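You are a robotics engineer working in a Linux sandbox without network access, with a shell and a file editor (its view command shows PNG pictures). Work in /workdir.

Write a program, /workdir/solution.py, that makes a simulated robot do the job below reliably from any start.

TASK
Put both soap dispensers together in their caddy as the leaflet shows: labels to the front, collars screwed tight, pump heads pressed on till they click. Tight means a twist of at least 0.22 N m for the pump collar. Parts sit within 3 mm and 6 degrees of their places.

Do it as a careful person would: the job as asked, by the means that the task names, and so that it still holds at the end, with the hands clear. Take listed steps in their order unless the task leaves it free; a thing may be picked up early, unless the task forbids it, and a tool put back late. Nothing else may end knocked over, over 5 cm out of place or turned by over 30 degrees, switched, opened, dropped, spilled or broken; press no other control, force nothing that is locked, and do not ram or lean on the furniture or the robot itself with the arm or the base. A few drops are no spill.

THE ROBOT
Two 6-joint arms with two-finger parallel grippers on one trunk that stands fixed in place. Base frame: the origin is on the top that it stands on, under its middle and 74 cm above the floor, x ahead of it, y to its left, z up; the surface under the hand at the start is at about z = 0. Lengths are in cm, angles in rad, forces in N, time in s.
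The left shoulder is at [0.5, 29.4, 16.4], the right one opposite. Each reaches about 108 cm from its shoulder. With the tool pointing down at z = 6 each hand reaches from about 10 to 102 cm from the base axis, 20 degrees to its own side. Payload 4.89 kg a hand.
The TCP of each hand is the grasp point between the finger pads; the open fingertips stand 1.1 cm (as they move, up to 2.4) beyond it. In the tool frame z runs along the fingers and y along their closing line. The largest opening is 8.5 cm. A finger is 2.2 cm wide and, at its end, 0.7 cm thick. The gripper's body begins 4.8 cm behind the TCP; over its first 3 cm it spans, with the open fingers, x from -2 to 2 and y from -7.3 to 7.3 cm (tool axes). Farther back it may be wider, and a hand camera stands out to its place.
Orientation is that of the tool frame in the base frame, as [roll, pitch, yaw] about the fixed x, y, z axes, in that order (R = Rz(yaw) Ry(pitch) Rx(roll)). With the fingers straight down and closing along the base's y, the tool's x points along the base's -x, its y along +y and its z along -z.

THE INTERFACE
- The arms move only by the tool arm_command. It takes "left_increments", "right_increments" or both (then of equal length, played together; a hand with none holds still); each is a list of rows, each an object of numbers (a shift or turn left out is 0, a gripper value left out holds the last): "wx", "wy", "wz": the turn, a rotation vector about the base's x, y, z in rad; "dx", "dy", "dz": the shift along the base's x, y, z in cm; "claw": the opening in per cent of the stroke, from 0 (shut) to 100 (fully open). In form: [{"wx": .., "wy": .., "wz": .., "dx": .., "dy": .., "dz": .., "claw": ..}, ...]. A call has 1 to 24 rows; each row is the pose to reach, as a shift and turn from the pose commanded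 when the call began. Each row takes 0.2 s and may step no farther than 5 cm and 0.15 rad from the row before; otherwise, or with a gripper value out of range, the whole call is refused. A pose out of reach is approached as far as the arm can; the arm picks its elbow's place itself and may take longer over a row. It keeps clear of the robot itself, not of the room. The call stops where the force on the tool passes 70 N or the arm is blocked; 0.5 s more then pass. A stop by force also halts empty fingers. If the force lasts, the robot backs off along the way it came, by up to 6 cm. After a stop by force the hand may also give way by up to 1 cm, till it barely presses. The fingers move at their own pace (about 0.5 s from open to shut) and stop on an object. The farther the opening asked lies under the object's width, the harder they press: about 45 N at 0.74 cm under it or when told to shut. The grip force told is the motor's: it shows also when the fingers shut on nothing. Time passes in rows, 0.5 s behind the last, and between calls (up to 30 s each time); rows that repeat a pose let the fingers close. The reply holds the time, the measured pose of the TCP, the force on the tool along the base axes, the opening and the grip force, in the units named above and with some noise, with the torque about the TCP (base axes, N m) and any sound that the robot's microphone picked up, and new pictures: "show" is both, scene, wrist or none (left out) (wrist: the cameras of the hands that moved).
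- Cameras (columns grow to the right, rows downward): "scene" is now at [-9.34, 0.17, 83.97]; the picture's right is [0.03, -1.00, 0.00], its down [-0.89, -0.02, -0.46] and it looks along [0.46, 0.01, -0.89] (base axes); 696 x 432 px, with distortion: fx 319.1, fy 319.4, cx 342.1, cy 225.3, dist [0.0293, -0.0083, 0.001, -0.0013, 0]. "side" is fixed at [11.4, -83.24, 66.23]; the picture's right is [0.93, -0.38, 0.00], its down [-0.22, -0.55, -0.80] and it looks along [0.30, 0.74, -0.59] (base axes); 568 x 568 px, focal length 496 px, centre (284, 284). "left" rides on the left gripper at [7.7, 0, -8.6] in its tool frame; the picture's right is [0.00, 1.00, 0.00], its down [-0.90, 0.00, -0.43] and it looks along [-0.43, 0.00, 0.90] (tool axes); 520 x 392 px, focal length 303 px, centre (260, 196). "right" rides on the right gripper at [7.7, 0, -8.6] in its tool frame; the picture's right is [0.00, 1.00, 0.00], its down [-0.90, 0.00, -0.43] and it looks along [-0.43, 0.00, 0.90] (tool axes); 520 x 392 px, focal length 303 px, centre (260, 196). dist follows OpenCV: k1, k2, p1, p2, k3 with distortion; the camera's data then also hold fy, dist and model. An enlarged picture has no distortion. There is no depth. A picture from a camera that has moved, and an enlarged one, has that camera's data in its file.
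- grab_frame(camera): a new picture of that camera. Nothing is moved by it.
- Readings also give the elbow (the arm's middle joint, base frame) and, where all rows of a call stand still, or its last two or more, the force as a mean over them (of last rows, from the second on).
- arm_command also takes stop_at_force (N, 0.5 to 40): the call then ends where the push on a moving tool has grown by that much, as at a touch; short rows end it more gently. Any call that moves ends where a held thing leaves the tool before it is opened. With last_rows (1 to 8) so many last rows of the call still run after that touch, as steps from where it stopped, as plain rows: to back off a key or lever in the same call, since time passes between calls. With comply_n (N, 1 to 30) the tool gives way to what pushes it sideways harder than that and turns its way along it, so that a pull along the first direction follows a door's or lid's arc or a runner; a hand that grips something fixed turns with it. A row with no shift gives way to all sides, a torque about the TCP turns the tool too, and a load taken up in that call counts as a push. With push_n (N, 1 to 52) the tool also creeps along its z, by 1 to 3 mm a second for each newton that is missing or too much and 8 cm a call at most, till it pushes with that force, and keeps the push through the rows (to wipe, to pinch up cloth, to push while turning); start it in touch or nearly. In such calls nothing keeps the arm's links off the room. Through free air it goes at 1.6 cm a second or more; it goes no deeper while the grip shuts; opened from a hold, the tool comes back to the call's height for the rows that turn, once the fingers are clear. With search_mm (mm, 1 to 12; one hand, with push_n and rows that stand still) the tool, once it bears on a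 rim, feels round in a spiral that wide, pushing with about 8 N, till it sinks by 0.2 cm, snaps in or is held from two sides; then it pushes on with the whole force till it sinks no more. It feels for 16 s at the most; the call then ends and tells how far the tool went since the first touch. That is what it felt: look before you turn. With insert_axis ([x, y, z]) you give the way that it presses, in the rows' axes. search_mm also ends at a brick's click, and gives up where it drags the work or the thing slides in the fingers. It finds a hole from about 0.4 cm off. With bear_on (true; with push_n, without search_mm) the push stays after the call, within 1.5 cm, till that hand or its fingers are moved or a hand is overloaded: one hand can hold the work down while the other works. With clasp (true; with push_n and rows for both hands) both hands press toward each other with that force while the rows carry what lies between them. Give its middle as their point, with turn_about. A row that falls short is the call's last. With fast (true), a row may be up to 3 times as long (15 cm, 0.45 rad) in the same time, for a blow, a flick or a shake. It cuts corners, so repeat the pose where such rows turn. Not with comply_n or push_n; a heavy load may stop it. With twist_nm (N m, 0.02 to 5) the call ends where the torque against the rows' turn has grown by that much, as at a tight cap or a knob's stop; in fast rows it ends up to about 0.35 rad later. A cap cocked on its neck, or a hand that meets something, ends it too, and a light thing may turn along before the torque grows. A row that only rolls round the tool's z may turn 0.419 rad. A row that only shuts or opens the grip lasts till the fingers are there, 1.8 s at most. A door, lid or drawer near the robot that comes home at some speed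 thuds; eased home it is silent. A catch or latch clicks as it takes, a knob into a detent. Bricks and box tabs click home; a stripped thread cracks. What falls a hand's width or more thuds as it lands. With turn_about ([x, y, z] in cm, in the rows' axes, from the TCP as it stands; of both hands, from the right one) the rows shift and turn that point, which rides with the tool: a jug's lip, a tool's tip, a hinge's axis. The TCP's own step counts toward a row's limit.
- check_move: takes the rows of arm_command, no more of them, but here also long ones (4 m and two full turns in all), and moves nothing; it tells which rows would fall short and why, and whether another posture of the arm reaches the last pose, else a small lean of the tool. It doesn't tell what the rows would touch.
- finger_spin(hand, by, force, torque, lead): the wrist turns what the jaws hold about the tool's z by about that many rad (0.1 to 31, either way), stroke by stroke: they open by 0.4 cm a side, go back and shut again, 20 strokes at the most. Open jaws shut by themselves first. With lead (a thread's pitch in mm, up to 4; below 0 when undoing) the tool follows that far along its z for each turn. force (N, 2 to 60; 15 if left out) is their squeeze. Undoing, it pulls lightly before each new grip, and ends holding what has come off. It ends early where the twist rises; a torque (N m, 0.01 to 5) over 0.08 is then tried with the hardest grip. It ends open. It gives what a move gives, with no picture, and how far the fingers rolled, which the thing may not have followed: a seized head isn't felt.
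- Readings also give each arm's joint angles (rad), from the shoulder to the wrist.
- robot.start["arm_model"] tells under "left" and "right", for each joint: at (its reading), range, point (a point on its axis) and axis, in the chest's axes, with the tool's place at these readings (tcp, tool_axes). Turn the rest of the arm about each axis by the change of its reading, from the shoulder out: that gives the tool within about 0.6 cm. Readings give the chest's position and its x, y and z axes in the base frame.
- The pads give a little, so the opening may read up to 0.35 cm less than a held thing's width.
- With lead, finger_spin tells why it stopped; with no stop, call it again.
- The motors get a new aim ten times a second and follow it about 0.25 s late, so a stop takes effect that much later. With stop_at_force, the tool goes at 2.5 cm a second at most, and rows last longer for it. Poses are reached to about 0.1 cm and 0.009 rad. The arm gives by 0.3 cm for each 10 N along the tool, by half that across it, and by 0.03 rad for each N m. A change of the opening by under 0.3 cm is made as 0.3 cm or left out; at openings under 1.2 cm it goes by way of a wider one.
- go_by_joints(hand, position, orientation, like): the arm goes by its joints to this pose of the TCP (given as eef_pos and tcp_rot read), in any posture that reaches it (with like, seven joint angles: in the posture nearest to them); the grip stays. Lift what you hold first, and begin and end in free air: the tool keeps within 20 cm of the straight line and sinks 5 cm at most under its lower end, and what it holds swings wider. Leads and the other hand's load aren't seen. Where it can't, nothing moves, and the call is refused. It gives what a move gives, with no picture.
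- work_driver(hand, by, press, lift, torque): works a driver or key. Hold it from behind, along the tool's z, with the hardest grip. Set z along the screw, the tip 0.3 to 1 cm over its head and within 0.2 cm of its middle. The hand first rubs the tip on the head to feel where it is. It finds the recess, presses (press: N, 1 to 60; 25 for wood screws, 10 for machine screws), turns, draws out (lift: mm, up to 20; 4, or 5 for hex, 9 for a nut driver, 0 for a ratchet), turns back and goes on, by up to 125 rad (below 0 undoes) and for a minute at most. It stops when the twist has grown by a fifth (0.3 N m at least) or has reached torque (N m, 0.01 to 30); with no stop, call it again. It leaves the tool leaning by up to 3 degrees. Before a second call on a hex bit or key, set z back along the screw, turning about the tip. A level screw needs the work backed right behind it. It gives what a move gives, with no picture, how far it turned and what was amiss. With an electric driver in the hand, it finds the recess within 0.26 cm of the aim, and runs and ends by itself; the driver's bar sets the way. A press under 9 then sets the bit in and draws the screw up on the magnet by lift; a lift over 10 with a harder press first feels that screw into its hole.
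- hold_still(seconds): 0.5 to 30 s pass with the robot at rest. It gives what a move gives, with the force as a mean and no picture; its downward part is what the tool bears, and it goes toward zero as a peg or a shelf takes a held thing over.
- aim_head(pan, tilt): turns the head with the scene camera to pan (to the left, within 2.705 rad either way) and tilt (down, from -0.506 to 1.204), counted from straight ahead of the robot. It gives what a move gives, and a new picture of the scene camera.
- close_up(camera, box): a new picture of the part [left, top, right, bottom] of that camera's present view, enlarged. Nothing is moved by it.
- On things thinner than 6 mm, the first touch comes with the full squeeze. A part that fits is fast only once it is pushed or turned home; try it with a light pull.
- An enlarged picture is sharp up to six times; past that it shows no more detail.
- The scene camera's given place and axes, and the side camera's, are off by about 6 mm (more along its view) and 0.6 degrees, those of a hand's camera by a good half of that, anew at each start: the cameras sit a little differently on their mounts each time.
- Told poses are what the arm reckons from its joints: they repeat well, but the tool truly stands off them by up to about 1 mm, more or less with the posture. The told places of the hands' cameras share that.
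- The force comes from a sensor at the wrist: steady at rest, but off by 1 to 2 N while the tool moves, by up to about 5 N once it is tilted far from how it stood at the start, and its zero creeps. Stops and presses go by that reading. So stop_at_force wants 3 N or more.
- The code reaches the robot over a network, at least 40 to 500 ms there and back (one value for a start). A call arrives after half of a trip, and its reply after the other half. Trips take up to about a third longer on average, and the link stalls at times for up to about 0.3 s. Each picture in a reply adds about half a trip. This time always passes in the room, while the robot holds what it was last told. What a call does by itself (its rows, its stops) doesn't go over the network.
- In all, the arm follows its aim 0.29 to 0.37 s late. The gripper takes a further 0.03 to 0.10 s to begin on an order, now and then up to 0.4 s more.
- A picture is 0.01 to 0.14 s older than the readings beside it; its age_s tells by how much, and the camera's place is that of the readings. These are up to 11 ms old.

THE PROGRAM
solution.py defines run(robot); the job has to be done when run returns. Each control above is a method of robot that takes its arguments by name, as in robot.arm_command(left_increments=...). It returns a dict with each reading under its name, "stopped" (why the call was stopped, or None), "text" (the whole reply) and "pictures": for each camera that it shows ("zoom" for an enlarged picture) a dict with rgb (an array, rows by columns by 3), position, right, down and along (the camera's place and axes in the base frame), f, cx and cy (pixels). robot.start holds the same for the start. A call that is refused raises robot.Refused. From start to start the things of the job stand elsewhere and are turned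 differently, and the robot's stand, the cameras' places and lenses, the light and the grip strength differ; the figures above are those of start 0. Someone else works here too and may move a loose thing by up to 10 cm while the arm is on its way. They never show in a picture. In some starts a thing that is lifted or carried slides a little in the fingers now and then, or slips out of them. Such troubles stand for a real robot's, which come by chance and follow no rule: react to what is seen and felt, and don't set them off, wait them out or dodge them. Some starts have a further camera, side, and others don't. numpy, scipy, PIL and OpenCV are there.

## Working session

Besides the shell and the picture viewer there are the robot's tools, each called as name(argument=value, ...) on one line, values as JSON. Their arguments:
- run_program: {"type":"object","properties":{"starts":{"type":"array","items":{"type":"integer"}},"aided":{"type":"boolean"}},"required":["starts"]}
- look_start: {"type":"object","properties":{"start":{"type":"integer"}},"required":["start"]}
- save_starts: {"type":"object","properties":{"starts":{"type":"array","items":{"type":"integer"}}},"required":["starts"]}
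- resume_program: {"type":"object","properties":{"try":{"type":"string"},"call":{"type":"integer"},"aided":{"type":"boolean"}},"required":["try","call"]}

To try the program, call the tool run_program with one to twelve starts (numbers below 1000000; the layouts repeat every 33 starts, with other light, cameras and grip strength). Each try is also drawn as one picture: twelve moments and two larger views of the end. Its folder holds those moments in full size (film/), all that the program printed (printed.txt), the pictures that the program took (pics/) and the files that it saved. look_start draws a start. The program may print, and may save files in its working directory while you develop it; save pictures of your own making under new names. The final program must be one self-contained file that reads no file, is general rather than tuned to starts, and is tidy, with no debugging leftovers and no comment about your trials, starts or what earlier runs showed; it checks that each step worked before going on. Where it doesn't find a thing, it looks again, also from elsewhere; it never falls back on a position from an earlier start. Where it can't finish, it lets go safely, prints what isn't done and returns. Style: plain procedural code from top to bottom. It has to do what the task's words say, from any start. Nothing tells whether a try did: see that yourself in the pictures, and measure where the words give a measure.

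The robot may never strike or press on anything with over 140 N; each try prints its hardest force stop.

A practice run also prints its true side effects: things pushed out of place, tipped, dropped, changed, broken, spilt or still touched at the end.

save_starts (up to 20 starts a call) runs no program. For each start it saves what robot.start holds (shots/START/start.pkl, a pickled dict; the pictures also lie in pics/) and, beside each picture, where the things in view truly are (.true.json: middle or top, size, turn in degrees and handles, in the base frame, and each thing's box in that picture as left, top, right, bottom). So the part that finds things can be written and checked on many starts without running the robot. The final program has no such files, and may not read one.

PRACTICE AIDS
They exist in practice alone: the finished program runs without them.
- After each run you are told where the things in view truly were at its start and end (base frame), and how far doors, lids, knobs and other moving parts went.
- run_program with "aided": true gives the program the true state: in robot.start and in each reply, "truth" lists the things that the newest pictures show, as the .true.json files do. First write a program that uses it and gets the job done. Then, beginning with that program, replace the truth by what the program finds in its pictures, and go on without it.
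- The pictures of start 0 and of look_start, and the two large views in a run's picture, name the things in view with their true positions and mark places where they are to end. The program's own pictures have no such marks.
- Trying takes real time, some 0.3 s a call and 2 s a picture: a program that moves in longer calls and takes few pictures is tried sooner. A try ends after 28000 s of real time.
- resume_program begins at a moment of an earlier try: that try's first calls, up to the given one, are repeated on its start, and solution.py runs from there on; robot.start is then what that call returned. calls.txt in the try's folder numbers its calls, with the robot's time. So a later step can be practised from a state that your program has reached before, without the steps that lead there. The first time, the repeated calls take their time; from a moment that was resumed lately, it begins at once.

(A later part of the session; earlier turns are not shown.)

```bash
cd /workdir; cat src/e_moves.py src/f_survey.py
```

```text
# ---------------------------------------------------------------- moving and looking

WIDEST = 8.5
GIVE = 0.03                             # of the arm along the tool, in cm for each newton


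class Setback(Exception):
    """A step didn't work."""


def note(reply):
    """Takes in the robot's reply, and notices when the held part is gone."""
    S.reply = reply
    part = S.held
    if part:
        part.clicked |= 'heard: snap' in reply['text']
        part.pose = tool_pose(part.hand) @ part.grip
        if gap_of(part.hand) < part.gap - 0.25:
            S.held, S.things, S.outdated = None, all_but(part), True
            raise Setback(f'the {part.kind} slipped out of the fingers')


def rows_to(hand, poses, gap):
    """The rows that lead from the present pose through the poses, as an argument for the robot."""
    now, turn, rows = tool_pose(hand), np.zeros(3), []
    for pose in poses:
        short = turn_of(pose @ inverse(now))
        turn = min((short, short - 2 * np.pi * unit(short)), key=lambda way: np.linalg.norm(way - turn))
        rows.append(dict(zip(('dx', 'dy', 'dz', 'wx', 'wy', 'wz'), np.r_[(pose - now)[:3, 3], turn].tolist())))
    if gap is not None:
        rows[0]['claw'] = gap / WIDEST * 100
    return {hand + '_increments': rows}


def play(hand, poses, gap=None, **options):
    """Leads the tool through the poses. False if it was stopped."""
    for first in range(0, len(poses), 20):
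        if not is_near(tool_pose(hand), poses[first], 4.95, 0.149):
            return False
        note(S.robot.arm_command(**rows_to(hand, poses[first:first + 20], gap), **options))
        if S.reply['stopped']:
            return False
    return True


def set_gap(hand, gap):
    play(hand, [tool_pose(hand)], max(gap, 0))


def glide(hand, goal, step=4.4):
    """Goes straight through free air."""
    if not play(hand, straight(tool_pose(hand), goal, step)) or gap_between(tool_pose(hand), goal) > 0.7:
        raise Setback(f'the {hand} arm was held up')


def rise(hand, height):
    glide(hand, frame(height * Z) @ tool_pose(hand), 2.5)


def feel(hand, start, goal, force, step):
    """Goes from the start, where the tool nearly is, toward the goal, till the push has grown by the force."""
    return play(hand, [start, *straight(start, goal, step)], stop_at_force=force)


def bar(hand, pose, width):
    """Rules out the postures within so many rad of the one for that pose."""
    S.arms[hand].barred.append((postures(hand, pose[None])[0][0], width))


def follow(hand, goal, gap, beyond=()):
    """Takes the tool to the goal and the empty fingers to the gap. False if there is no clear way there and on to the poses beyond."""
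    poses, claw = route(hand, goal, gap, tool_pose(other_hand(hand))), None if is_holding(hand) else gap
    if poses is None:
        return False
    S.verdict = S.robot.check_move(**rows_to(hand, [*poses[::-(len(poses) // 21 + 1)][::-1], *beyond], claw))['text']
    if 'fall short' in S.verdict:
        return False
    if not play(hand, poses, claw) or gap_between(tool_pose(hand), goal) > 1:
        bar(hand, goal, 0.3 if S.reply['stopped'] else 0.1)
        raise Setback(f'the {hand} arm was held up on its way')
    return True


def parkings(hand):
    """Poses that keep the hand out of the way: aside, or high up with the shoulder turned back. The one that it has comes first."""
    side, base = 1 if hand == 'left' else -1, frame((*S.arms[hand].points[0, :2], 0))
    poses = [frame((x, side * y, z)) @ DOWNWARD for x, y, z in ((40, 46, 42), (41, 28, 54))]
    poses += [base @ turned(Z, -side * bearing) @ frame((42, -13 * side, 94)) @ turned(Y, 95) for bearing in (30, 50, 68)]
    return sorted(poses, key=lambda pose: gap_between(tool_pose(hand), pose) > 1.5)


def park(hand, poses):
    return any(gap_between(tool_pose(hand), pose) < 1.5 or follow(hand, pose, WIDEST) for pose in poses)


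def travel(hand, goal, gap=WIDEST, beyond=()):
    """Takes the tool to the goal, with the other hand parked where it leaves room. False if there is no clear way."""
    other, last, S.verdict = other_hand(hand), np.array([goal, *beyond][-1:]), ''
    joints = postures(hand, last)[0]
    for pose in parkings(other):
        if room_at(hand, last, joints, gap, [], pose).min() > 0 and route(hand, goal, gap, pose) and park(other, [pose]):
            if follow(hand, goal, gap, beyond):
                S.busy = hand
                return True
            if 'fall short' in S.verdict and 'the other arm' not in S.verdict:
                break
    if 'fall short' in S.verdict:
        bar(hand, last[0], 0.1)
    return False


def reach_one(hands, poses, penalties=0, beyond=None):
    """Takes one of the hands to the handiest of the poses, and gives that hand and the pose's index.
    beyond: for each pose, one that the tool is to go on to."""
    costs = np.array([effort(hand, poses, WIDEST, all_but(S.held)) + penalties + 0.5 * (hand != S.busy) for hand in hands])
    for which, index in zip(*np.unravel_index(np.argsort(costs, None)[:12], costs.shape)):
        if np.isfinite(costs[which, index]) and travel(hands[which], poses[index], beyond=() if beyond is None else [beyond[index]]):
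            return hands[which], index
    raise Setback('no clear way was found')


def camera_at(hand, eye, target, down):
    """The tool pose that has the camera at the eye, looking at the target with the picture's down toward that side."""
    along = unit(np.subtract(target, eye))
    right = unit(np.cross(down, along))
    return frame_from_axes(eye, [right, np.cross(along, right), along]) @ inverse(S.mount[hand])


def look(hand, point=None, size=None):
    """A view from the hand's camera: all of it, or so many cm round the point, enlarged."""
    if point is None:
        return make_view(hand, S.robot.grab_frame(camera=hand)['pictures'][hand], gap_of(hand))
    lens = S.robot.start['pictures'][hand]
    whole = np.array(lens['rgb'].shape[1::-1])
    local = apply(inverse(tool_pose(hand) @ S.mount[hand] @ S.correction[hand]), point)
    half = whole / 2 * np.clip(size * lens['f'] / local[2] / whole[1], 0.2, 1)
    centre = (local[:2] / local[2] * lens['f'] + (lens['cx'], lens['cy'])).clip(half, whole - half)
    box = [int(round(bound)) for bound in (*(centre - half), *(centre + half))]
    return make_view(hand, S.robot.close_up(camera=hand, box=box)['pictures']['zoom'], gap_of(hand))


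# ---------------------------------------------------------------- surveying the bench

LOOKOUTS = {'left': [((48, 22), (34, 42)), ((31, 15), (25, 30)), ((38, 4), (36, 6)), ((42, 46), (42, 48))],
            'right': [((32, -12), (32, -12)), ((42, -27), (39, -27)), ((42, -44), (42, -44))]}
FURTHER_LOOKOUTS = {'left': [((26, 8), (14, 14)), ((36, 52), (20, 58)), ((56, 36), (58, 40))],
                    'right': [((26, -14), (14, -16)), ((52, -34), (56, -34))]}
NEAREST_BOARD = (31, -30, 0)            # the walls are reckoned from the pump board; from here till it is found
STOCK = {'green bottle': 1, 'amber bottle': 1, 'insert': 2, 'head': 2, 'collar': 2, 'seal': 2, 'sleeve': 2}


def is_fitted(thing):
    return any(thing is part for part in fitted_parts())


def loose(*kinds):
    return [thing for thing in of_kind(*kinds) if not is_fitted(thing) and thing is not S.held]


def overview(hand):
    """Wide views of the hand's side of the bench; with each further search they are more, and from other places."""
    views = []
    offset = 4 * min(S.searches, 1) * np.array([np.cos(2.4 * S.searches), np.sin(2.4 * S.searches)])
    for eye, target in LOOKOUTS[hand] + (FURTHER_LOOKOUTS[hand] if S.fruitless else []):
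        pose = camera_at(hand, (*(eye + offset), 46), (*target, 0), X)
        if np.isfinite(effort(hand, pose, WIDEST, all_but(S.held))[0]) and travel(hand, pose):
            views.append(look(hand))
    return views


def fitted_parts():
    return [part for stack in S.stacks.values() for part in stack.values()]


def move_caddy(pose):
    """What is fitted in the caddy moves with it."""
    caddy = of_kind('caddy')[0]
    for part in fitted_parts():
        part.pose = pose @ inverse(caddy.pose) @ part.pose
    caddy.pose = pose


def place_fixture(kind, views):
    """Finds a piece of furniture, or finds it again. True if it shows."""
    known = next(iter(of_kind(kind)), None)
    others, found = all_but(known, *of_kind('unknown')), []
    if known:
        found.append(make_thing(kind, known.pose))
        seen_in = sights(middle_of(known), known.shape.radius + 1.5, views, others)
        fit(found[0], seen_in, LEVEL, 0.2)
        refit(found[0], seen_in, (1.5, 1.5, 0), LEVEL)
    if not known or found[0].score < 0.25:
        found.append(find_fixture(kind, views, [thing for thing in others if not is_fitted(thing)]))
    best = max(found, key=lambda thing: thing.score)
    if not known and (best.score > 0.2 or kind == 'basket'):
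        S.things.append(best)
    elif best.score > 0.2:
        if kind == 'caddy':
            move_caddy(best.pose)
        known.pose = best.pose
    return best.score > 0.2


def calibrate(hand):
    """Measures the hand camera's place on the caddy, seen from above at several wrist angles."""
    for caddy in of_kind('caddy'):
        above, views = frame(caddy.pose[:3, 3]), []
        for y, z, yaw in ((0, 32, 0), (-9 if hand == 'right' or above[1, 3] > 6 else 9, 26, 0), (0, 22, 0), (0, 22, 90), (0, 22, -90)):
            if travel(hand, above @ frame((0, y, z)) @ turned(Z, yaw) @ DOWNWARD):
                views.append(look(hand, middle_of(caddy), 20))
        others = all_but(caddy, *of_kind('unknown'))
        scores = fit_mount(hand, caddy, sights(middle_of(caddy), 11, views, others)) if len(views) > 3 else [0]
        if min(scores) > max(0.25, 0.7 * max(scores)):
            S.calibrated.add(hand)
        else:
            S.correction[hand] = np.eye(4)


def survey():
    """Looks over the whole bench and finds the furniture and the loose parts anew."""
    S.things = all_but(*[part for part in loose(*STOCK) if not is_aloft(part.shape, part.pose)], *of_kind('unknown'))
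    if not of_kind('leaflet') or (len(of_kind(*POCKETS)) < 2 and not S.fruitless):
        S.things.append(make_thing('unknown', np.eye(4)))
    views = overview('right')
    if not of_kind('pump board') and place_fixture('pump board', views):
        of_kind('walls')[0].pose = frame(of_kind('pump board')[0].pose[:3, 3])
    views += overview('left')
    for hand in HANDS:
        if hand not in S.calibrated and place_fixture('caddy', views):
            calibrate(hand)
    for kind in FIXTURES:
        place_fixture(kind, views)
    S.searches += 1
    if len(S.calibrated) < 2 or not of_kind('leaflet') or not of_kind('pump board'):
        S.fruitless = True
        raise Setback('the caddy, the pump board or the leaflet was not found')
    S.things, S.spares, S.views, S.outdated = all_but(*of_kind('unknown')), [], views, False
    for kind, total in STOCK.items():
        count = total - len(of_kind(kind))
        found = [thing for thing in find_parts(kind, views, count) if thing.score > 0.13] if count else []
        S.things += found[:count]
        S.spares += found[count:count + 2]


def next_part(kind, near):
    """The loose part of that kind to go for: one that lies at the given place, or else the one that was seen best."""
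    for _ in range(4):
        spares = [thing for thing in S.spares if thing.kind == kind]
        if spares and not loose(kind):
            S.things.append(spares[0])
            S.spares = [thing for thing in S.spares if thing is not spares[0]]
        if loose(kind) and not S.outdated:
            S.fruitless = False
            return max(loose(kind), key=lambda part: part.score - 0.2 * len(part.tried) + (gap_between(part.pose, near) < 4))
        survey()
        S.fruitless = True
    raise Setback(f'no {kind} was found')
```

```bash
cd /workdir; cat src/g_handle.py
```

```text
# ---------------------------------------------------------------- picking up and setting down

def holding(width, at, bite, squeeze, spins, lean=-1):
    """width: between the pads. at: the frame on the part at whose origin they pinch it. bite: how far the fingertips reach past that.
    squeeze: how far under the width they are told to close. spins: the angles about that frame's z at which it can be held.
    lean: how far the tool may lean from that axis when the part is put on its seat."""
    return SimpleNamespace(width=width, at=at, bite=bite, squeeze=squeeze, spins=spins, lean=lean, round=spins is ALL_ROUND)


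ALL_ROUND, SQUARE, ANY_LEAN = range(0, 360, 15), range(0, 360, 90), range(-135, 136, 15)
HOLDS = {'amber bottle': holding(5.4, frame(7 * Z), 1.5, 1.0, SQUARE, 30),
         'green bottle': holding(5.4, frame(7 * Z), 1.5, 1.0, SQUARE, 30),
         'seal': holding(2.78, frame(0.71 * Z), 0.45, 0.55, ALL_ROUND, 15),
         'insert': holding(0.77, frame(11.8 * Z), 1.25, 0.77, ALL_ROUND, 75),
         'collar': holding(3.5, frame(Z), 0.7, 0.7, ALL_ROUND, 15),
         'sleeve': holding(1.5, frame(0.6 * Z), 0.35, 0.6, ALL_ROUND, 15),
         'head': holding(2.6, frame(1.6 * Z), 0.75, 1.0, (0, 180, 25, -25, 155, 205), 15)}
# Further holds, to turn a fallen part over or to get it into the open.
MAKESHIFTS = {'seal': [holding(2.1, frame(0.15 * Z), 0.35, 0.55, ALL_ROUND)],
              'insert': [holding(1.5, frame(8.2 * Z), 0.5, 0.7, ALL_ROUND), holding(0.53, frame(5 * Z), 0.4, 0.53, ALL_ROUND)],
              'head': [holding(2.6, frame(1.6 * Z), 0.5, 1.0, [side + spin for side in (90, 270) for spin in (-50, -40, -30, 30, 40, 50)]),
                       holding(1.6, frame(0.5 * Z), 0.5, 0.7, ALL_ROUND),
                       holding(0.78, frame((2.9, 0, 1.65)), 0.5, 0.78, (0, 180))]}


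def recognise(part, views):
    """Finds the part's pose in close views. If it isn't there, it is struck off."""
    lowest, believed = lowest_of(part), part.score > 0.25
    settle(part, sights_of(part, views), 0.3)
    if part.score < 0.4 or tilt_of(part.pose) > 1:
        reach = 3.5 if part.kind in POCKETS else 1.2
        rival = identify(part.kind, core_of(part), views, TILTS[part.kind], reach, all_but(part), lowest if lowest > 5 else None)
        if rival.score > part.score + 0.05:
            part.pose, part.score = rival.pose, rival.score
    if part.score < 0.22:
        S.things = all_but(part)
        S.outdated |= believed
        raise Setback(f'the {part.kind} is not where it was seen')


def face_label(bottle, views):
    """Turns the bottle's frame so that its front is the side most likely to bear the label. True if that side is certain."""
    signs = label_signs(bottle, views)
    bottle.pose = bottle.pose @ turned(Z, 90 * np.argmax(signs + (0.1, 0, 0, 0)))
    return signs.max() > 0.8 or np.sort(signs)[-2] < -0.8


def inspect(part):
    """Looks at the part from two sides for its pose, and at a bottle from a third if its label is still in doubt."""
    views, is_bottle = [], part.kind in POCKETS
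    ways = [turned(Z, heading)[:3, :3] @ turned(Y, slope)[:3, 2] for heading in range(0, 360, 30) for slope in (25, 40)]
    for count in (1, 2, 3):
        middle, radius = middle_of(part), part.shape.radius
        sides = np.flatnonzero(np.abs(label_signs(part, S.views + views)) < 0.8) if is_bottle else []
        gains = [sum(way @ (part.pose @ turned(Z, 90 * side))[:3, 0] > 0.35 for side in sides)
                 + min([angle_between(way, eye_pose(view)[:3, 3] - middle) for view in views] + [45]) / 10 for way in ways]
        poses = [camera_at('left', middle + (20 + 2 * radius) * way, middle, down) for way in ways for down in (X, Y, -Y, -X)]
        hand, _ = reach_one(HANDS, poses, penalties=-np.repeat(gains, 4))
        views.append(look(hand, middle, 2.5 * radius + 5))
        if count > 1:
            recognise(part, views)
            if not is_bottle or face_label(part, views):
                break
    return views


def grips_on(part, hold, leans):
    """Tool poses that hold the part, each with its lean from the part's axis and how far the pads are off their best place."""
    pose, grips = part.pose @ hold.at, []
    if hold.round and 1 < tilt_of(pose) < 179:
        pose = pose @ turned(Z, np.degrees(np.arctan2(pose[2, 1], pose[2, 0])))
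    for lean in leans:
        nominal = turned(Y, lean) @ DOWNWARD @ frame((hold.bite - fingertip(hold.width)) * Z)
        if part.kind in POCKETS:
            shifts = [(frame(-lower * Z) @ nominal, lower / 3) for lower in (0, 2.4, 4.8) if not lower or abs(lean) > 60]
        else:
            asides = (0, -0.45, 0.45, -0.88, 0.88) if lean else (0, -0.55, 0.55) if part.kind in ('seal', 'sleeve') else [0]
            backs = np.arange(0, hold.bite - 0.15, 0.25) if lean else [0]
            shifts = [(nominal @ frame((aside, 0, -back)), np.hypot(aside, 1.5 * back)) for aside in asides for back in backs]
        spins = np.array([pose @ turned(Z, spin) for spin in hold.spins])
        grips += [(tool, lean, off) for shifted, off in shifts for tool in spins @ shifted if tool[2, 2] < -0.35]
    return grips


def plan_grasps(part, seat, hold, leans):
    """Ways to take the part by that hold at those leans from its axis. Along its axis alone, they have to suit its seat too."""
    grips, others, plans = grips_on(part, hold, leans), all_but(part), []
    for play_room in () if not grips else (2.0, 1.0) if part.kind in POCKETS else (1.4, 0.7):
        gap, (tools, lean, off) = hold.width + play_room, map(np.array, zip(*grips))
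        free = (tool_room(tools, gap, S.things) > SNUG) & (tool_room(tools, hold.width + 0.4, S.things) > SNUG)
        tools, lean, off = tools[free], lean[free], off[free]
        if not free.any():
            continue
        hovers = tools @ frame(-(9 if part.kind in POCKETS else 6) * Z)
        crowded = 2 * (1.2 - tool_room(frame(Z) @ tools, gap, others)).clip(0) + 6 * (0.3 - tool_room(tools, gap, others)).clip(0)
        slope = np.degrees(np.arccos(-tools[:, 2, 2].clip(-1, 1)))
        cost = crowded + 2 * off - play_room + (slope / 30) ** 2 + (lean / 30) ** 2
        detour = 7 - 1.5 * tool_room(inverse(part.pose) @ tools, gap, []).clip(-3, 0)
        for tried in part.tried:
            cost += 3 * (np.abs(tools[:, :3, 1] @ tried[:3, 1]) > 0.9)
        for hand in HANDS:
            total = cost + (effort(hand, tools, gap, others) + effort(hand, hovers, gap, S.things)) / 2 + 0.5 * (hand != S.busy)
            onward = np.where(np.abs(lean) <= hold.lean, 0, np.inf)
            if not hold.round:
                onward += effort(hand, seat @ inverse(part.pose) @ tools, hold.width + 1.5, all_but(part, *of_kind('caddy'))) / 2
            total += np.minimum(onward, detour) if len(leans) > 1 else onward
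            plans += [SimpleNamespace(cost=total[i], hand=hand, tool=tools[i], hover=hovers[i], gap=gap, hold=hold,
                                      direct=np.isfinite(onward[i]), at_hand=is_near(tool_pose(hand), hovers[i], 3, 0.4))
                      for i in np.flatnonzero(np.isfinite(total))]
    return plans


def hover_over(part, seat, choices, loyalty):
    """Takes a hand over the part for the best grip that it can get to. Choices of hold and leans that give none are struck off.
    loyalty: how much worse a grip may be over which a hand stands already."""
    while choices:
        tried = []
        for plan in sorted(plan_grasps(part, seat, *choices[0]), key=lambda plan: plan.cost - loyalty * plan.at_hand):
            if len(tried) < 20 and not any(plan.hand == other.hand and is_near(plan.tool, other.tool, 9, 0.4) for other in tried):
                if travel(plan.hand, plan.hover, plan.gap, [plan.tool]):
                    return plan
                tried.append(plan)
        choices.pop(0)
    part.tried.append(np.eye(4))
    raise Setback(f'the {part.kind} cannot be reached')


def take_hold(hand, part, hold):
    """Closes the fingers on the part and checks that they have it."""
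    set_gap(hand, hold.width - hold.squeeze)
    if abs(gap_of(hand) - hold.width + 0.1) > 0.3:
        raise Setback(f'the fingers missed the {part.kind}')
    part.hand, part.gap, part.grip = hand, gap_of(hand), inverse(tool_pose(hand)) @ part.pose
    S.held = part


def grasp(part, seat):
    """Looks closely and takes hold of the part; it is held direct if that grip will do for putting it on its seat."""
    views = inspect(part) if part.kind in POCKETS or tilt_of(part.pose) > 1 or part.tried else []
    choices = [(HOLDS[part.kind], [0])] + [(hold, ANY_LEAN) for hold in (HOLDS[part.kind], *MAKESHIFTS.get(part.kind, []))]
    for count in range(4):
        plan = hover_over(part, seat, choices, 1.5 * count ** 2)
        if count and plan.at_hand:
            break
        views.append(look(plan.hand, middle_of(part), 2 * part.shape.radius + 3.5))
        if score_of(part, sights_of(part, views[-1:])) < 0.12:
            views = views[-1:]
        recognise(part, views)
        if part.kind in POCKETS:
            face_label(part, views)
    else:
        raise Setback(f'the pose of the {part.kind} stays unclear')
    part.tried.append(plan.tool)
    feel(plan.hand, plan.hover, plan.tool, 8, 0.5)
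    if gap_between(tool_pose(plan.hand), plan.tool) > 0.25:
        raise Setback(f'the fingers met something on their way to the {part.kind}')
    take_hold(plan.hand, part, plan.hold)
    part.tried, part.direct = [], plan.direct


def lift(part):
    """Lifts the part off its peg or out of its rack, then draws back the way that the hand came."""
    upright = tilt_of(part.pose) < 10
    rise(part.hand, 13 if upright and part.kind == 'insert' else 3.2 if upright and part.kind in POCKETS else 1)
    glide(part.hand, tool_pose(part.hand) @ frame(-4 * Z), 2.5)


def check_grip():
    """Looks at the held part: it may have slid or turned between the pads."""
    part, hand = S.held, S.held.hand
    view = look(hand, middle_of(part), 2 * part.shape.radius + 3)
    tool, slide = view.fingers.pose, min(1.5, part.shape.radius)
    give = np.array([0.02 if part.kind in POCKETS else 0.08, 0.05, 0.05, 0.001, 0.004, 0.03 if part.kind == 'head' else 0.001])
    part.pose = tool @ part.grip
    seen_in = sights_of(part, [view], slide)
    swung = [tool @ turned(Y, angle) @ part.grip for angle in spread(20, 10 / part.shape.radius)]
    fit(part, seen_in, give, 0.1, tool[:3, :3])
    refit(part, seen_in, (0, 0, slide), give * (1, 1, 3, 1, 1, 1), tool[:3, :3])
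    refit(part, seen_in, (0, 0, 0), give * (1, 1, 1, 1, 3, 1), tool[:3, :3], swung)
    refit(part, seen_in, (slide / 2, 0, slide), (0.5, 0.05, 0.5, 0.002, 0.1, give[5]), tool[:3, :3], swung)
    part.grip = inverse(tool) @ part.pose
    part.pose = tool_pose(hand) @ part.grip


def let_go(hand):
    S.held = None
    set_gap(hand, min(gap_of(hand) + 1.2, WIDEST))


def free_spots(count):
    """Open places on the bare bench top, handy to both arms and to the caddy."""
    spots = grid(np.arange(18, 50, 3), np.arange(-30, 46, 3), [0.5])
    room = room_among(all_but(S.held), spots, 0, 8.0)
    from_bases = np.min([np.hypot(*(spots - arm.points[0]).T[:2]) for arm in S.arms.values()], axis=0)
    cost = np.hypot(*(spots - middle_of(of_kind('caddy')[0])).T[:2]) / 10 - room + (36 - from_bases).clip(0)
    best = [i for i in np.argsort(cost) if room[i] > 0.6 * S.held.shape.radius + 1.5]
    return spots[best[:count]] - 0.5 * Z


def bench_places(part):
    """Tool poses that put the held part on the bench top, as near to upright as the hand can turn it, and their costs.
    A bottle that wouldn't stand is laid flat, so that it can be taken from the side of its neck."""
    hand, axis, others = part.hand, part.grip[:3, 2], all_but(part)
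    upright = np.degrees(np.arctan2(axis[0], -axis[2]))
    tilts = {max(0, abs(upright) - lean) for lean in (90, 75, 60, 45)}
    if part.kind in (*POCKETS, 'insert'):
        tilts = {90 if tilt > 10 or part.kind == 'insert' else tilt for tilt in tilts}
    places = list(itertools.product(enumerate(free_spots(14)), range(0, 360, 30)))
    goals, costs = [], []
    for tilt in tilts:
        leaning = turned(Y, upright - np.copysign(tilt, upright)) @ DOWNWARD @ part.grip
        poses = [resting(part.shape, turned(Z, heading) @ leaning, spot, 0) for (_, spot), heading in places] @ inverse(part.grip)
        short = max(0, 0.2 - tool_room(poses[:1], part.gap, [])[0])
        poses = frame((short + 0.3) * Z) @ poses
        cost = tilt / 5 + 20 * short + np.array([rank / 4 for (rank, _), _ in places])
        cost += (effort(hand, poses, WIDEST, others) + effort(hand, poses @ frame(-6 * Z), WIDEST, others)) / 2
        if tilt == 90:
            regrips = poses @ turned(Y, np.copysign(40, upright) - upright) @ frame(-4 * Z)
            cost += np.min([effort(hand, regrips @ turned(Z, spin), WIDEST, others) for spin in (0, 180)], axis=0).clip(0, 30)
        goals, costs = [*goals, *poses], [*costs, *cost]
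    return np.array(goals), np.array(costs)


def rack_places(insert):
    """Tool poses that hang the held insert into the hole of the rack that is farthest from the other insert, and their costs."""
    hole = max(rack_poses(), key=lambda pose: sum(gap_between(pose, other.pose) for other in loose('insert')))
    goals = np.array([hole @ turned(Z, spin) @ inverse(insert.grip) for spin in ALL_ROUND])
    return goals, effort(insert.hand, goals, WIDEST, all_but(insert, *of_kind('pump board')))


def set_down():
    """Puts the held part on a free place; an insert that is held by its stem goes into the rack."""
    part, hand = S.held, S.held.hand
    check_grip()
    (goals, costs), height = (rack_places(part), 12.5) if part.kind == 'insert' and part.direct else (bench_places(part), 3)
    goal = goals[reach_one([hand], frame(height * Z) @ goals, penalties=costs, beyond=goals)[1]]
    feel(hand, frame(height * Z) @ goal, frame(-0.4 * Z) @ goal, 4, 0.25)
    let_go(hand)
    glide(hand, tool_pose(hand) @ frame(-6 * Z), 2.5)
```

```bash
cd /workdir; cat src/h_steps.py src/z_dev.py
```

```text
# ---------------------------------------------------------------- putting the dispensers together

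def seating(height, entry, rest, slack, guide):
    """height: of the part's foot over the bench when it is home. entry: how much higher it may first touch.
    rest: how much higher it is when the hand has lowered it. slack: within so much of that, it is surely on its seat.
    guide: the part by which the hand aims."""
    return SimpleNamespace(height=height, entry=entry, rest=rest, slack=slack, guide=guide)


SEATS = {'bottle': seating(CADDY_FLOOR, 2.8, 0, 1.5, None), 'seal': seating(11.5, 0.6, 0.25, 0.22, 'bottle'),
         'insert': seating(2.3, 10.0, 0, 1.5, 'seal'), 'collar': seating(10.8, 4.9, 0.9, 0.4, 'insert'),
         'sleeve': seating(12.8, 2.9, 0, 0.9, 'insert'), 'head': seating(14.55, 1.15, 0.65, 0.9, 'insert')}
TIGHT = 0.22
POCKET_PLAY = 2.6                       # tightening turns a bottle clockwise in its pocket by up to so many degrees
FAINT = 0.15


def seat_of(step, pocket):
    """The pose of that step's part when it is home."""
    seat = of_kind('caddy')[0].pose @ frame((0, POCKETS[pocket], SEATS[step].height))
    if SEATS[step].guide:
        seat[:2, 3] = S.stacks[pocket][SEATS[step].guide].pose[:2, 3]
    return seat @ turned(Z, -POCKET_PLAY / 2 if step == 'head' else 0)


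def showing(part, pose):
    """What there is to see of the part when it sits at that pose on a bottle."""
    return make_thing('stem' if part.kind == 'insert' else part.kind, pose)


def seek_caddy(hand):
    """Looks for the caddy from high above the place where it last stood."""
    place = middle_of(of_kind('caddy')[0])
    poses = [camera_at(hand, place + (0, y, 44), place, X) for y in (-9, 9)]
    if not place_fixture('caddy', [look(hand) for pose in poses if travel(hand, pose)]):
        raise Setback('the caddy was not found')


def sight_caddy(hand):
    """The caddy as the hand's camera shows it near its place."""
    caddy = of_kind('caddy')[0]
    seen_in = sights_of(caddy, [look(hand, middle_of(caddy), 22)])
    found = make_thing('caddy', caddy.pose)
    fit(found, seen_in, LEVEL, 0.15)
    refit(found, seen_in, (1.5, 1.5, 0), LEVEL)
    return found


def sight_seat(hand, step, pocket):
    """Measures where the caddy and the part that takes the next one stand. False if the caddy doesn't show where it was."""
    found, stack = sight_caddy(hand), S.stacks[pocket]
    if found.score < 0.2:
        return False
    move_caddy(found.pose)
    if SEATS[step].guide:
        guide = stack[SEATS[step].guide]
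        seen_in = sights_of(guide, [look(hand, apply(guide.pose, (guide.shape.height - 1) * Z), 9)])
        found, give = showing(guide, guide.pose), (0.3, 0.3, 0.01, 0.0005, 0.0005, 0.005)
        fit(found, seen_in, give, 0.1)
        if refit(found, seen_in, (0.5, 0.5, 0), give) > FAINT:
            guide.pose[:2, 3] = found.pose[:2, 3] + found.pose[:2, 2] * guide.shape.height
        elif found.score < FAINT / 2 or guide is list(stack.values())[-1]:
            if guide is list(stack.values())[-1]:
                stack.popitem()
            raise Setback(f'the {guide.kind} no longer shows on its seat')
    return True


def excess(part, step):
    """How much higher the part is than the hand should be able to lower it."""
    return part.pose[2, 3] - SEATS[step].height - SEATS[step].rest


def put_on(step, pocket):
    """Lowers the held part onto its seat: a collar onto the thread, a head till it clicks.
    A hand that leans too far to see the seat has the other hand look for it."""
    part, hand, seat = S.held, S.held.hand, SEATS[step]
    spins = ALL_ROUND if HOLDS[part.kind].round else [0]
    is_blind = angle_between(part.grip[:3, 2], -Z) > 35
    if is_blind:
        seek_caddy(other_hand(hand))
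    for attempt in range(3):
        goals = np.array([seat_of(step, pocket) @ turned(Z, spin) @ inverse(part.grip) for spin in spins])
        costs = effort(hand, goals, WIDEST, all_but(part, of_kind('caddy')[0], *S.stacks[pocket].values()))
        hovers = [frame((seat.entry + 7) * Z + 2 * side * goal[:3, 1]) @ goal for goal in goals for side in (1, -1)]
        _, index = reach_one([hand], hovers, penalties=np.repeat(costs, 2), beyond=np.repeat(frame(seat.rest * Z) @ goals, 2, 0))
        check_grip()
        if not is_blind and not sight_seat(hand, step, pocket):
            seek_caddy(other_hand(hand))
            continue
        goal = seat_of(step, pocket) @ turned(Z, spins[index // 2]) @ inverse(part.grip)
        aside = np.cross(goal[:3, 1], Z) * (0, -0.6, 0.6)[attempt] * (step == 'insert')
        above, bottom = frame((seat.entry + 0.7) * Z + aside) @ goal, frame((seat.rest - 0.2) * Z) @ goal
        glide(hand, frame(2 * Z) @ above)
        glide(hand, above)
        if feel(hand, above, bottom, 5, 0.3 if step == 'insert' else 0.15) and not is_blind and sight_caddy(hand).score < 0.06:
            glide(hand, above)
            continue
        if excess(part, step) > 0.25:
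            check_grip()
        if excess(part, step) > 0.25 and attempt and step != 'insert':
            play(hand, [tool_pose(hand)] * 2, push_n=9, search_mm=3, insert_axis=[0, 0, -1])
        elif 0.25 < excess(part, step) < seat.slack and step != 'head':
            feel(hand, tool_pose(hand), bottom, 5, 0.15)
        if excess(part, step) < seat.slack and (step != 'head' or press_home(seat_of(step, pocket))):
            return
        rise(hand, seat.entry + 2 - seat.rest - excess(part, step))
    raise Setback(f'the {part.kind} does not go onto its seat')


def tighten(hand, collar, seat):
    """Screws the collar down, then proves the twist with the hardest grip."""
    hold = HOLDS['collar']

    def square(foot, spin=0):
        place = np.r_[collar.pose[:2, 3], foot + hold.at[2, 3] - hold.bite + fingertip(hold.width)]
        return frame(place) @ turned(Z, yaw_of(tool_pose(hand)) + 180 + spin) @ DOWNWARD

    S.held = None
    if not is_near(tool_pose(hand), square(collar.pose[2, 3]), 0.2, 0.025):
        set_gap(hand, hold.width + 1.2)
        glide(hand, square(collar.pose[2, 3]))
    for _ in range(3):
        note(S.robot.finger_spin(hand=hand, by=25, force=20, torque=TIGHT + 0.08, lead=3))
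        set_gap(hand, hold.width + 1.2)
        regrips = np.array([square(seat[2, 3] + 0.2, spin) for spin in (0, -30, 30)])
        glide(hand, regrips[np.abs(postures(hand, regrips)[0][:, 5]).argmin()])
        set_gap(hand, 0)
        gripped = tool_pose(hand)
        if gap_of(hand) < hold.width - 0.4:
            break
        play(hand, [gripped @ turned(Z, 0.7 * k) for k in range(1, 21)], twist_nm=TIGHT + 0.05)
        if 'torque' in (S.reply['stopped'] or ''):
            return
    raise Setback('the collar does not come tight')


def press_home(seat):
    """Pushes the held head onto the stem till it clicks, and sets its nozzle to the front. False if it doesn't go on."""
    head, hand = S.held, S.held.hand
    home = frame((seat[2, 3] - head.pose[2, 3]) * Z) @ tool_pose(hand)
    for force in (22, 32):
        if not head.clicked:
            feel(hand, tool_pose(hand), frame(-GIVE * (force + 3) * Z) @ home, force, 0.08)
            play(hand, [frame(GIVE * S.reply[hand + '_contact_force'][2] * Z) @ tool_pose(hand)])
    check_grip()
    facing = nudged(head.pose, 0, Z * turn_of(seat @ inverse(head.pose)), head.pose[:3, 3])
    if angle_between(head.pose[:3, 0], facing[:3, 0]) > 2:
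        glide(hand, facing @ inverse(head.grip))
    return head.clicked or head.pose[2, 3] < seat[2, 3] + 0.2


def is_home(part, step, pocket):
    """Looks at the part that was just let go, from further sides if need be, and tells whether it sits where and as it should."""
    hand, seat, views = S.busy, seat_of(step, pocket), []
    aim, size = (apply(seat, 12 * Z), 9) if step == 'insert' else (apply(seat, part.shape.middle), 2 * part.shape.radius + 3)
    for bearings in ((0, 15, -15) if step == 'bottle' else (), (35, 55, 15), (-35, -55, -15)):
        if bearings:
            fronts = [seat @ turned(Z, bearing) @ frame((8, 0, 22 - seat[2, 3])) @ turned(Z, 180) @ DOWNWARD for bearing in bearings]
            reach_one([hand], fronts, penalties=np.arange(3))
        views.append(look(hand, aim, size))
        found, seen_in, higher = showing(part, seat), sights_of(part, views[-2:]), 0.7 * (len(views) > 2)
        fit(found, seen_in, (0.3, 0.3, 0.02, 0.002, 0.002, 0.1), 0.15)
        refit(found, seen_in, (0.7, 0.7, higher), (0.2, 0.2, 0.01 + higher / 7, *[0.002 if step == 'insert' else 0.03] * 2, 0.1))
        part.pose, part.score = found.pose, found.score
        if step == 'bottle':
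            face_label(part, views)
        askew = np.degrees(np.linalg.norm(turn_of(part.pose @ inverse(seat)))) if step in ('bottle', 'head') else tilt_of(part.pose)
        if part.score > FAINT and gap_between(part.pose, seat) < 0.5 and askew < (4 if step == 'head' else 7):
            return True
    if part.score < 2 * FAINT:
        part.pose = seat
    return False


def fetch(kind, step, pocket):
    """Gets the step's part into a hand, upright. True if the hand has taken it on the stem, where it was left before."""
    for _ in range(4):
        if S.held:
            set_down()
        part = next_part(kind, seat_of(step, pocket))
        grasp(part, seat_of(step, pocket))
        if SEATS[step].guide == 'insert' and np.hypot(*(part.pose - seat_of(step, pocket))[:2, 3]) < 0.5 and excess(part, step) < 0.5:
            return True
        lift(part)
        if part.direct:
            return False
    raise Setback(f'the {kind} could not be stood upright')


def open_jobs():
    """The steps still to do, in the leaflet's order. The bottle in hand goes first; one that gives trouble waits for the other."""
    pockets = sorted(S.stacks, key=lambda pocket: -1 if S.held and S.held.kind == pocket else S.attempts['bottle', pocket] // 3)
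    return [(step, pocket) for step in SEATS for pocket in pockets if step not in S.stacks[pocket]]


def install():
    """Fetches the part for the next step, fits it and checks it.
    A part still in hand gets one more try with that grip; an insert, which would roll away, is not put down at all."""
    step, pocket = open_jobs()[0]
    kind = pocket if step == 'bottle' else step
    S.attempts[step, pocket] += 1
    if S.held and S.held.kind == kind and S.held.direct:
        S.held.direct = kind == 'insert'
        put_on(step, pocket)
    elif not fetch(kind, step, pocket) or (step == 'head' and not press_home(seat_of(step, pocket))):
        put_on(step, pocket)
    part, hand, seat = S.held, S.held.hand, seat_of(step, pocket)
    if step == 'collar':
        tighten(hand, part, seat)
    let_go(hand)
    rise(hand, 6)
    if not is_home(part, step, pocket):
        raise Setback(f'the {kind} does not sit as it should')
    part.pose = frame(np.r_[(part.pose - seat)[:2, 3], 0]) @ seat
    S.stacks[pocket][step] = part
    print(f'{S.reply["clock"]:.0f} s: the {step} is fitted ({pocket})')


def back_off():
    """After a setback: the hand lets go unless it carries a part, and draws back if it is down among the things."""
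    hand = S.busy
    if not S.held and S.reply[hand + '_grip_force'] > 3:
        let_go(hand)
    if room_among(all_but(S.held), tool_pose(hand)[None, :3, 3], 0, 5.0)[0] < 4 or tool_pose(hand)[2, 3] < 8:
        play(hand, straight(tool_pose(hand), tool_pose(hand) @ frame(-6 * Z), 2.5))


def persist(action, *arguments):
    """Tries the action till it works, a few times at most."""
    for attempt in range(8):
        try:
            if attempt:
                back_off()
            action(*arguments)
            return True
        except (Setback, S.robot.Refused) as setback:
            print(f'{S.reply["clock"]:.0f} s: {setback}')
    return False


def begin(robot):
    S.robot, S.reply, S.held, S.busy = robot, robot.start, None, 'left'
    S.arms = {hand: make_arm(hand) for hand in HANDS}
    S.mount = {hand: inverse(tool_pose(hand)) @ camera_pose(robot.start['pictures'][hand]) for hand in HANDS}
    S.correction, S.calibrated = {hand: np.eye(4) for hand in HANDS}, set()
    S.things = [make_thing('arm base', frame((*arm.points[0, :2], 0))) for arm in S.arms.values()]
    S.things += [make_thing('mast', np.eye(4)), make_thing('walls', frame(NEAREST_BOARD))]
    S.stacks, S.attempts = {pocket: {} for pocket in POCKETS}, collections.Counter()
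    S.spares, S.views, S.searches, S.outdated, S.fruitless = [], [], 0, True, False


def run(robot):
    begin(robot)
    if persist(survey):
        for bottle in sorted(of_kind(*POCKETS), key=lambda bottle: gap_between(bottle.pose, of_kind('caddy')[0].pose)):
            S.stacks[bottle.kind] = S.stacks.pop(bottle.kind)
        while open_jobs() and sum(S.attempts.values()) < 60 and persist(install):
            pass
    if open_jobs():
        persist(back_off)
    if S.held:
        persist(set_down)
    for hand in (S.busy, other_hand(S.busy)):
        persist(park, hand, parkings(hand))
    undone = ', '.join(f'{step} ({pocket})' for step, pocket in open_jobs())
    print(f'Not done: {undone}' if undone else 'Both dispensers are put together.')


# ================================================================ development only
import sys, os, time, pickle, traceback, builtins, re
np.set_printoptions(precision=2, suppress=True, linewidth=200)
D = SimpleNamespace(n=0, truth={}, shots=0, log=open('log.txt', 'w', buffering=1), t0=time.process_time(), w0=time.time(), fails=0)
RESUME = None
CHECKS_COUNT = True
UNTIL = None
SCENE = None
MAXFAIL, MAXTIME = 4, 1500
NAMES = {'soap caddy': 'caddy', 'hand soap bottle': 'amber bottle', 'dish soap bottle': 'green bottle', 'neck seal': 'seal', 'pump insert': 'insert',
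         'pump collar': 'collar', 'stem sleeve': 'sleeve', 'pump head': 'head', 'linen basket': 'basket', 'leaflet': 'leaflet',
         'bottle board': 'bottle board', 'pump board': 'pump board'}
def log(*a): builtins.print(*a, file=D.log)
def print(*a):
    log('##', *a)
    if 'is fitted' not in str(a) and 'put together' not in str(a):
        builtins.print(*a); D.fails += 1; snapshot('fail')
        if D.fails >= MAXFAIL or S.reply['clock'] > MAXTIME: raise SystemError('given up')
def chain():
    f, out = sys._getframe(2), []
    while f and f.f_code.co_name not in ('persist', '_run'):
        if not f.f_code.co_name.startswith(('<', '_')) and f.f_code.co_name not in ('play', 'follow'): out.append(f.f_code.co_name)
        f = f.f_back
    return '<'.join(out[:4])
class Proxy:
    def __init__(self, robot): self.r, self.start, self.Refused = robot, robot.start, robot.Refused
    def __getattr__(self, name):
        def _call(**k):
            D.n += 1
            try: r = getattr(self.r, name)(**k)
            except self.r.Refused as e:
                log(D.n, 'REFUSED', name, chain(), e); raise
            hand = k.get('hand') or k.get('camera') or ('left' if 'left_increments' in k else 'right')
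            opts = {a: b for a, b in k.items() if 'increments' not in a and a not in ('hand', 'camera', 'box')}
            if r.get('truth') and r.get('pictures'): D.truth = r['truth']
            if name == 'check_move':
                D.n -= not CHECKS_COUNT
                if 'every row' not in r['text']: log(D.n, hand[0].upper(), 'CHECK', chain(), len(k[hand + '_increments']), r['text'][:130])
            elif hand + '_eef_pos' in r:
                T = frame(r[hand + '_eef_pos'], Rotation.from_euler('xyz', r[hand + '_tcp_rot']).as_rotvec())
                extra = [l for l in r['text'].split('\n') if not re.match(r'(clock|left_|right_|chest|head pan|stopped|left joints allow|right joints allow|hardest press|stops so far|$)', l)]
                log(f"{D.n} {r['clock']:.0f}s {hand[0].upper()} {chain()} n{len(k.get(hand + '_increments', []))} {opts or ''} p{T[:3, 3]} tilt{angle_between(T[:3, 2], -Z):.0f} "
                    f"yaw{(yaw_of(T)) % 360 - 180:.0f} gap{r[hand + '_finger_gap']:.2f} g{r[hand + '_grip_force']:.0f} F{np.array(r[hand + '_contact_force']).round(1)}",
                    ('STOP ' + r['stopped'].replace('the force on the tool changed by as much as was asked', 'touch').split('; the commanded')[0]) if r.get('stopped') else '', ' | '.join(extra)[:400])
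            else: log(D.n, hand[0].upper(), name, chain())
            return r
        return _call
def true_of(thing):
    c = [t for t in (D.truth.values() if isinstance(D.truth, dict) else D.truth) if NAMES.get(t['name']) == thing.kind]
    if not c: return ''
    t = min(c, key=lambda t: np.linalg.norm(middle_of(thing) - t['centre']))
    m = apply(thing.pose, (0, 0, thing.shape.middle[2])) if thing.kind == 'head' and 0 else middle_of(thing)
    return f" err{m - t['centre']} truetilt{t.get('tilt') or 0} dyaw{(yaw_of(thing.pose) - t['yaw'] + 90 + 180) % 360 - 180:.0f}"
def told(thing): return f"{thing.kind} {thing.score:.2f} at{thing.pose[:3, 3]} tilt{tilt_of(thing.pose):.1f} yaw{yaw_of(thing.pose):.0f}" + true_of(thing)
def shot(view, things, name):
    im = (255 * (view.rgb / 255.) ** 0.7).astype('u1').copy()
    for t in things:
        e = outline(t.shape, t.pose, eye_pose(view)[:3, 3], planes_in([view.fingers, *all_but(t)]), 200, True)
        for u, v in project(view, apply(t.pose, e.point)):
            if 0 <= u < im.shape[1] - 1 and 0 <= v < im.shape[0] - 1: im[int(round(v)), int(round(u))] = (0, 255, 0)
    os.makedirs('d', exist_ok=True)
    cv2.imwrite(f'd/{D.n:04d}_{name}.jpg', im[::-1, ::-1, ::-1], [cv2.IMWRITE_JPEG_QUALITY, 88])
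def after(name):
    def _deco(post):
        old = globals()[name]
        def _new(*a, **k):
            try:
                out = old(*a, **k)
            except Setback:
                post(None, *a, **k); raise
            post(out, *a, **k)
            return out
        _new.__name__ = name
        globals()[name] = _new
    return _deco
_make_view = make_view
def make_view(hand, picture, gap):
    v = _make_view(hand, picture, gap); v.rgb = picture['rgb']; D.view = v
    os.makedirs('k', exist_ok=True)
    keep = {k: picture[k] for k in ('position', 'right', 'down', 'along', 'f', 'cx', 'cy')}
    pickle.dump(dict(keep, jpg=cv2.imencode('.png', picture['rgb'])[1], hand=hand, gap=gap, truth=D.truth, why=chain(), mount=S.mount, correction=dict(S.correction),
                     things=[(t.kind, t.pose.copy(), t.score, is_fitted(t), t is S.held) for t in S.things]), open(f'k/{D.n:04d}.pkl', 'wb'))
    return v
@after('survey')
def _(out):
    for t in S.things + S.spares:
        if t.shape.point.size: log('   ', 'spare' if any(t is s for s in S.spares) else '', told(t))
    log('    cpu', round(time.process_time() - D.t0), 'corr', {h: np.r_[c[:3, 3], np.degrees(turn_of(c))] for h, c in S.correction.items()})
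    for i, v in enumerate(S.views): shot(v, [t for t in S.things if t.shape.point.size], f'survey{i}')
@after('recognise')
def _(out, part, views): log('    recognise', told(part)); shot(views[-1], [part], 'rec_' + part.kind[:5])
@after('face_label')
def _(out, bottle, views): log('    label', out, label_signs(bottle, views), told(bottle))
@after('check_grip')
def _(out):
    p = S.held
    if p: log('    grip', p.grip[:3, 3], 'axis', p.grip[:3, 2], told(p)); shot(D.view, [p], 'grip_' + p.kind[:5])
@after('sight_seat')
def _(out, hand, step, pocket):
    g = [of_kind('caddy')[0]] + ([S.stacks[pocket][SEATS[step].guide]] if SEATS[step].guide else [])
    log('    seat', out, D.scores[-2:], *map(told, g)); shot(D.view, g, 'seat_' + step)
D.scores = []
@after('sight_caddy')
def _(out, hand):
    if out: log('    caddy', (out.pose - of_kind('caddy')[0].pose)[:2, 3], told(out))
@after('refit')
def _(out, *a): D.scores.append(round(float(out), 2))
@after('is_home')
def _(out, part, step, pocket): log('    home', out, (part.pose - seat_of(step, pocket))[:3, 3], told(part)); shot(D.view, [part], 'home_' + step)
@after('fit_mount')
def _(out, hand, *a): log('    mount', hand, np.round(out, 2))
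@after('hover_over')
def _(out, part, seat, choices, loyalty):
    if out: log('    plan', len(choices), f'{out.hand} cost{out.cost:.1f} gap{out.gap:.1f} direct{out.direct} near{out.at_hand} p{out.tool[:3, 3]} z{out.tool[:3, 2]} y{out.tool[:3, 1]}')
def snapshot(folder):
    os.makedirs(folder, exist_ok=True)
    pickle.dump({k: v for k, v in vars(S).items() if k not in ('robot', 'views', 'reply')} | {'start': dict(S.robot.start), 'last': dict(S.reply)}, open(f'{folder}/{D.n:04d}.pkl', 'wb'))
_persist = persist
def persist(action, *a):
    if RESUME and action is survey and not D.__dict__.get('skipped'):
        D.skipped = True; return True
    D.begun, D.fails = True, 0
    if action is install and open_jobs()[0][0] == UNTIL: raise SystemError('enough')
    log('=====', action.__name__, open_jobs()[:1], 'call', D.n, 'cpu', round(time.process_time() - D.t0), 'real', round(time.time() - D.w0))
    snapshot('st')
    return _persist(action, *a)
_run, _begin = run, begin
def begin(robot):
    if not RESUME: return _begin(robot)
    saved = pickle.load(open(RESUME, 'rb')); now = robot.start if 'left_eef_pos' in robot.start else saved['last']; saved.pop('last', 0); robot.start = saved.pop('start')
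    vars(S).update(saved); S.robot, S.reply, S.views = robot, now, []
    D.n = int(os.path.basename(RESUME)[:4])
    for t in S.things + S.spares: t.shape = SHAPES[t.kind]
def run(robot):
    try: (globals()[SCENE] if SCENE else _run)(Proxy(robot))
    except SystemError: log('GIVEN UP')
    except Exception: log(traceback.format_exc()); builtins.print(traceback.format_exc()[-200:])
    log('cpu', round(time.process_time() - D.t0))

def truth_list(): return list(D.truth.values() if isinstance(D.truth, dict) else D.truth)
def drop(robot):
    global seat_of, MAXFAIL
    begin(robot); MAXFAIL = 99
    seat_of = lambda step, pocket: of_kind('caddy')[0].pose @ frame((0, POCKETS[pocket], SEATS[step].height))
    rng = np.random.default_rng(int(abs(robot.start['pictures']['left']['rgb'].astype(int).sum()) % 99991))
    if not persist(survey): return
    S.stacks['amber bottle'] = {'x%d' % i: b for i, b in enumerate(of_kind(*POCKETS))}
    kinds = ['head', 'head', 'sleeve', 'collar', 'seal', 'insert']
    for kind in kinds:
        try:
            part = next_part(kind, np.eye(4)); grasp(part, seat_of(kind, 'amber bottle')); h = rng.uniform(1.5, 9) + (11 if kind == 'insert' else 0)
            rise(part.hand, h); hand = part.hand
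            S.held, S.things = None, all_but(part)
            way = np.r_[rng.normal(size=2), 0.6]; way[0] = -abs(way[0])
            here = tool_pose(hand)
            note(S.robot.arm_command(**{hand + '_increments': [dict(zip(('dx', 'dy', 'dz'), (unit(way) * 1.5 * k).tolist()), **({'claw': (part.gap + 1) / .085} if k > 1 else {})) for k in range(1, 6)]}))
            log('DROPPED', kind, 'from', round(h, 1), here[:3, 3]); rise(hand, 4)
        except Setback as e: log('DROP FAILED', kind, e); S.held = None; back_off()
    S.outdated = True
    def one(kind):
        fetch(kind, kind, 'amber bottle'); part = S.held; rise(part.hand, 3); check_grip(); log('GOT', told(part))
        set_down(); S.stacks['amber bottle'][str(D.n)] = part
    persist(survey)
    for t in truth_list(): log('TRUTH', t['name'], np.round(t['centre'], 1), t.get('tilt'))
    for kind in ('sleeve', 'collar', 'seal', 'head', 'insert'):
        odd = [t for t in loose(kind) if tilt_of(t.pose) > 8 and not (kind == 'sleeve' and tilt_of(t.pose) > 170)]
        for part in loose(kind):
            if not any(part is o for o in odd) and part.score > 0.25: S.stacks['amber bottle'][str(id(part))] = part
        for _ in range(len(loose(kind))):
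            t0 = S.reply['clock']; log('=====', 'RECOVER', kind, [round(tilt_of(t.pose)) for t in loose(kind)])
            tilts = [round(tilt_of(t.pose)) for t in loose(kind)]
            for attempt in range(3):
                try:
                    if attempt: back_off()
                    one(kind); builtins.print('OK', kind, tilts, round(S.reply['clock'] - t0)); break
                except (Setback, S.robot.Refused) as e: log('##', e); snapshot('fail'); builtins.print(' ', e)
            else:
                builtins.print('FAILED', kind, tilts); break
            if S.reply['clock'] > 1100: return
```

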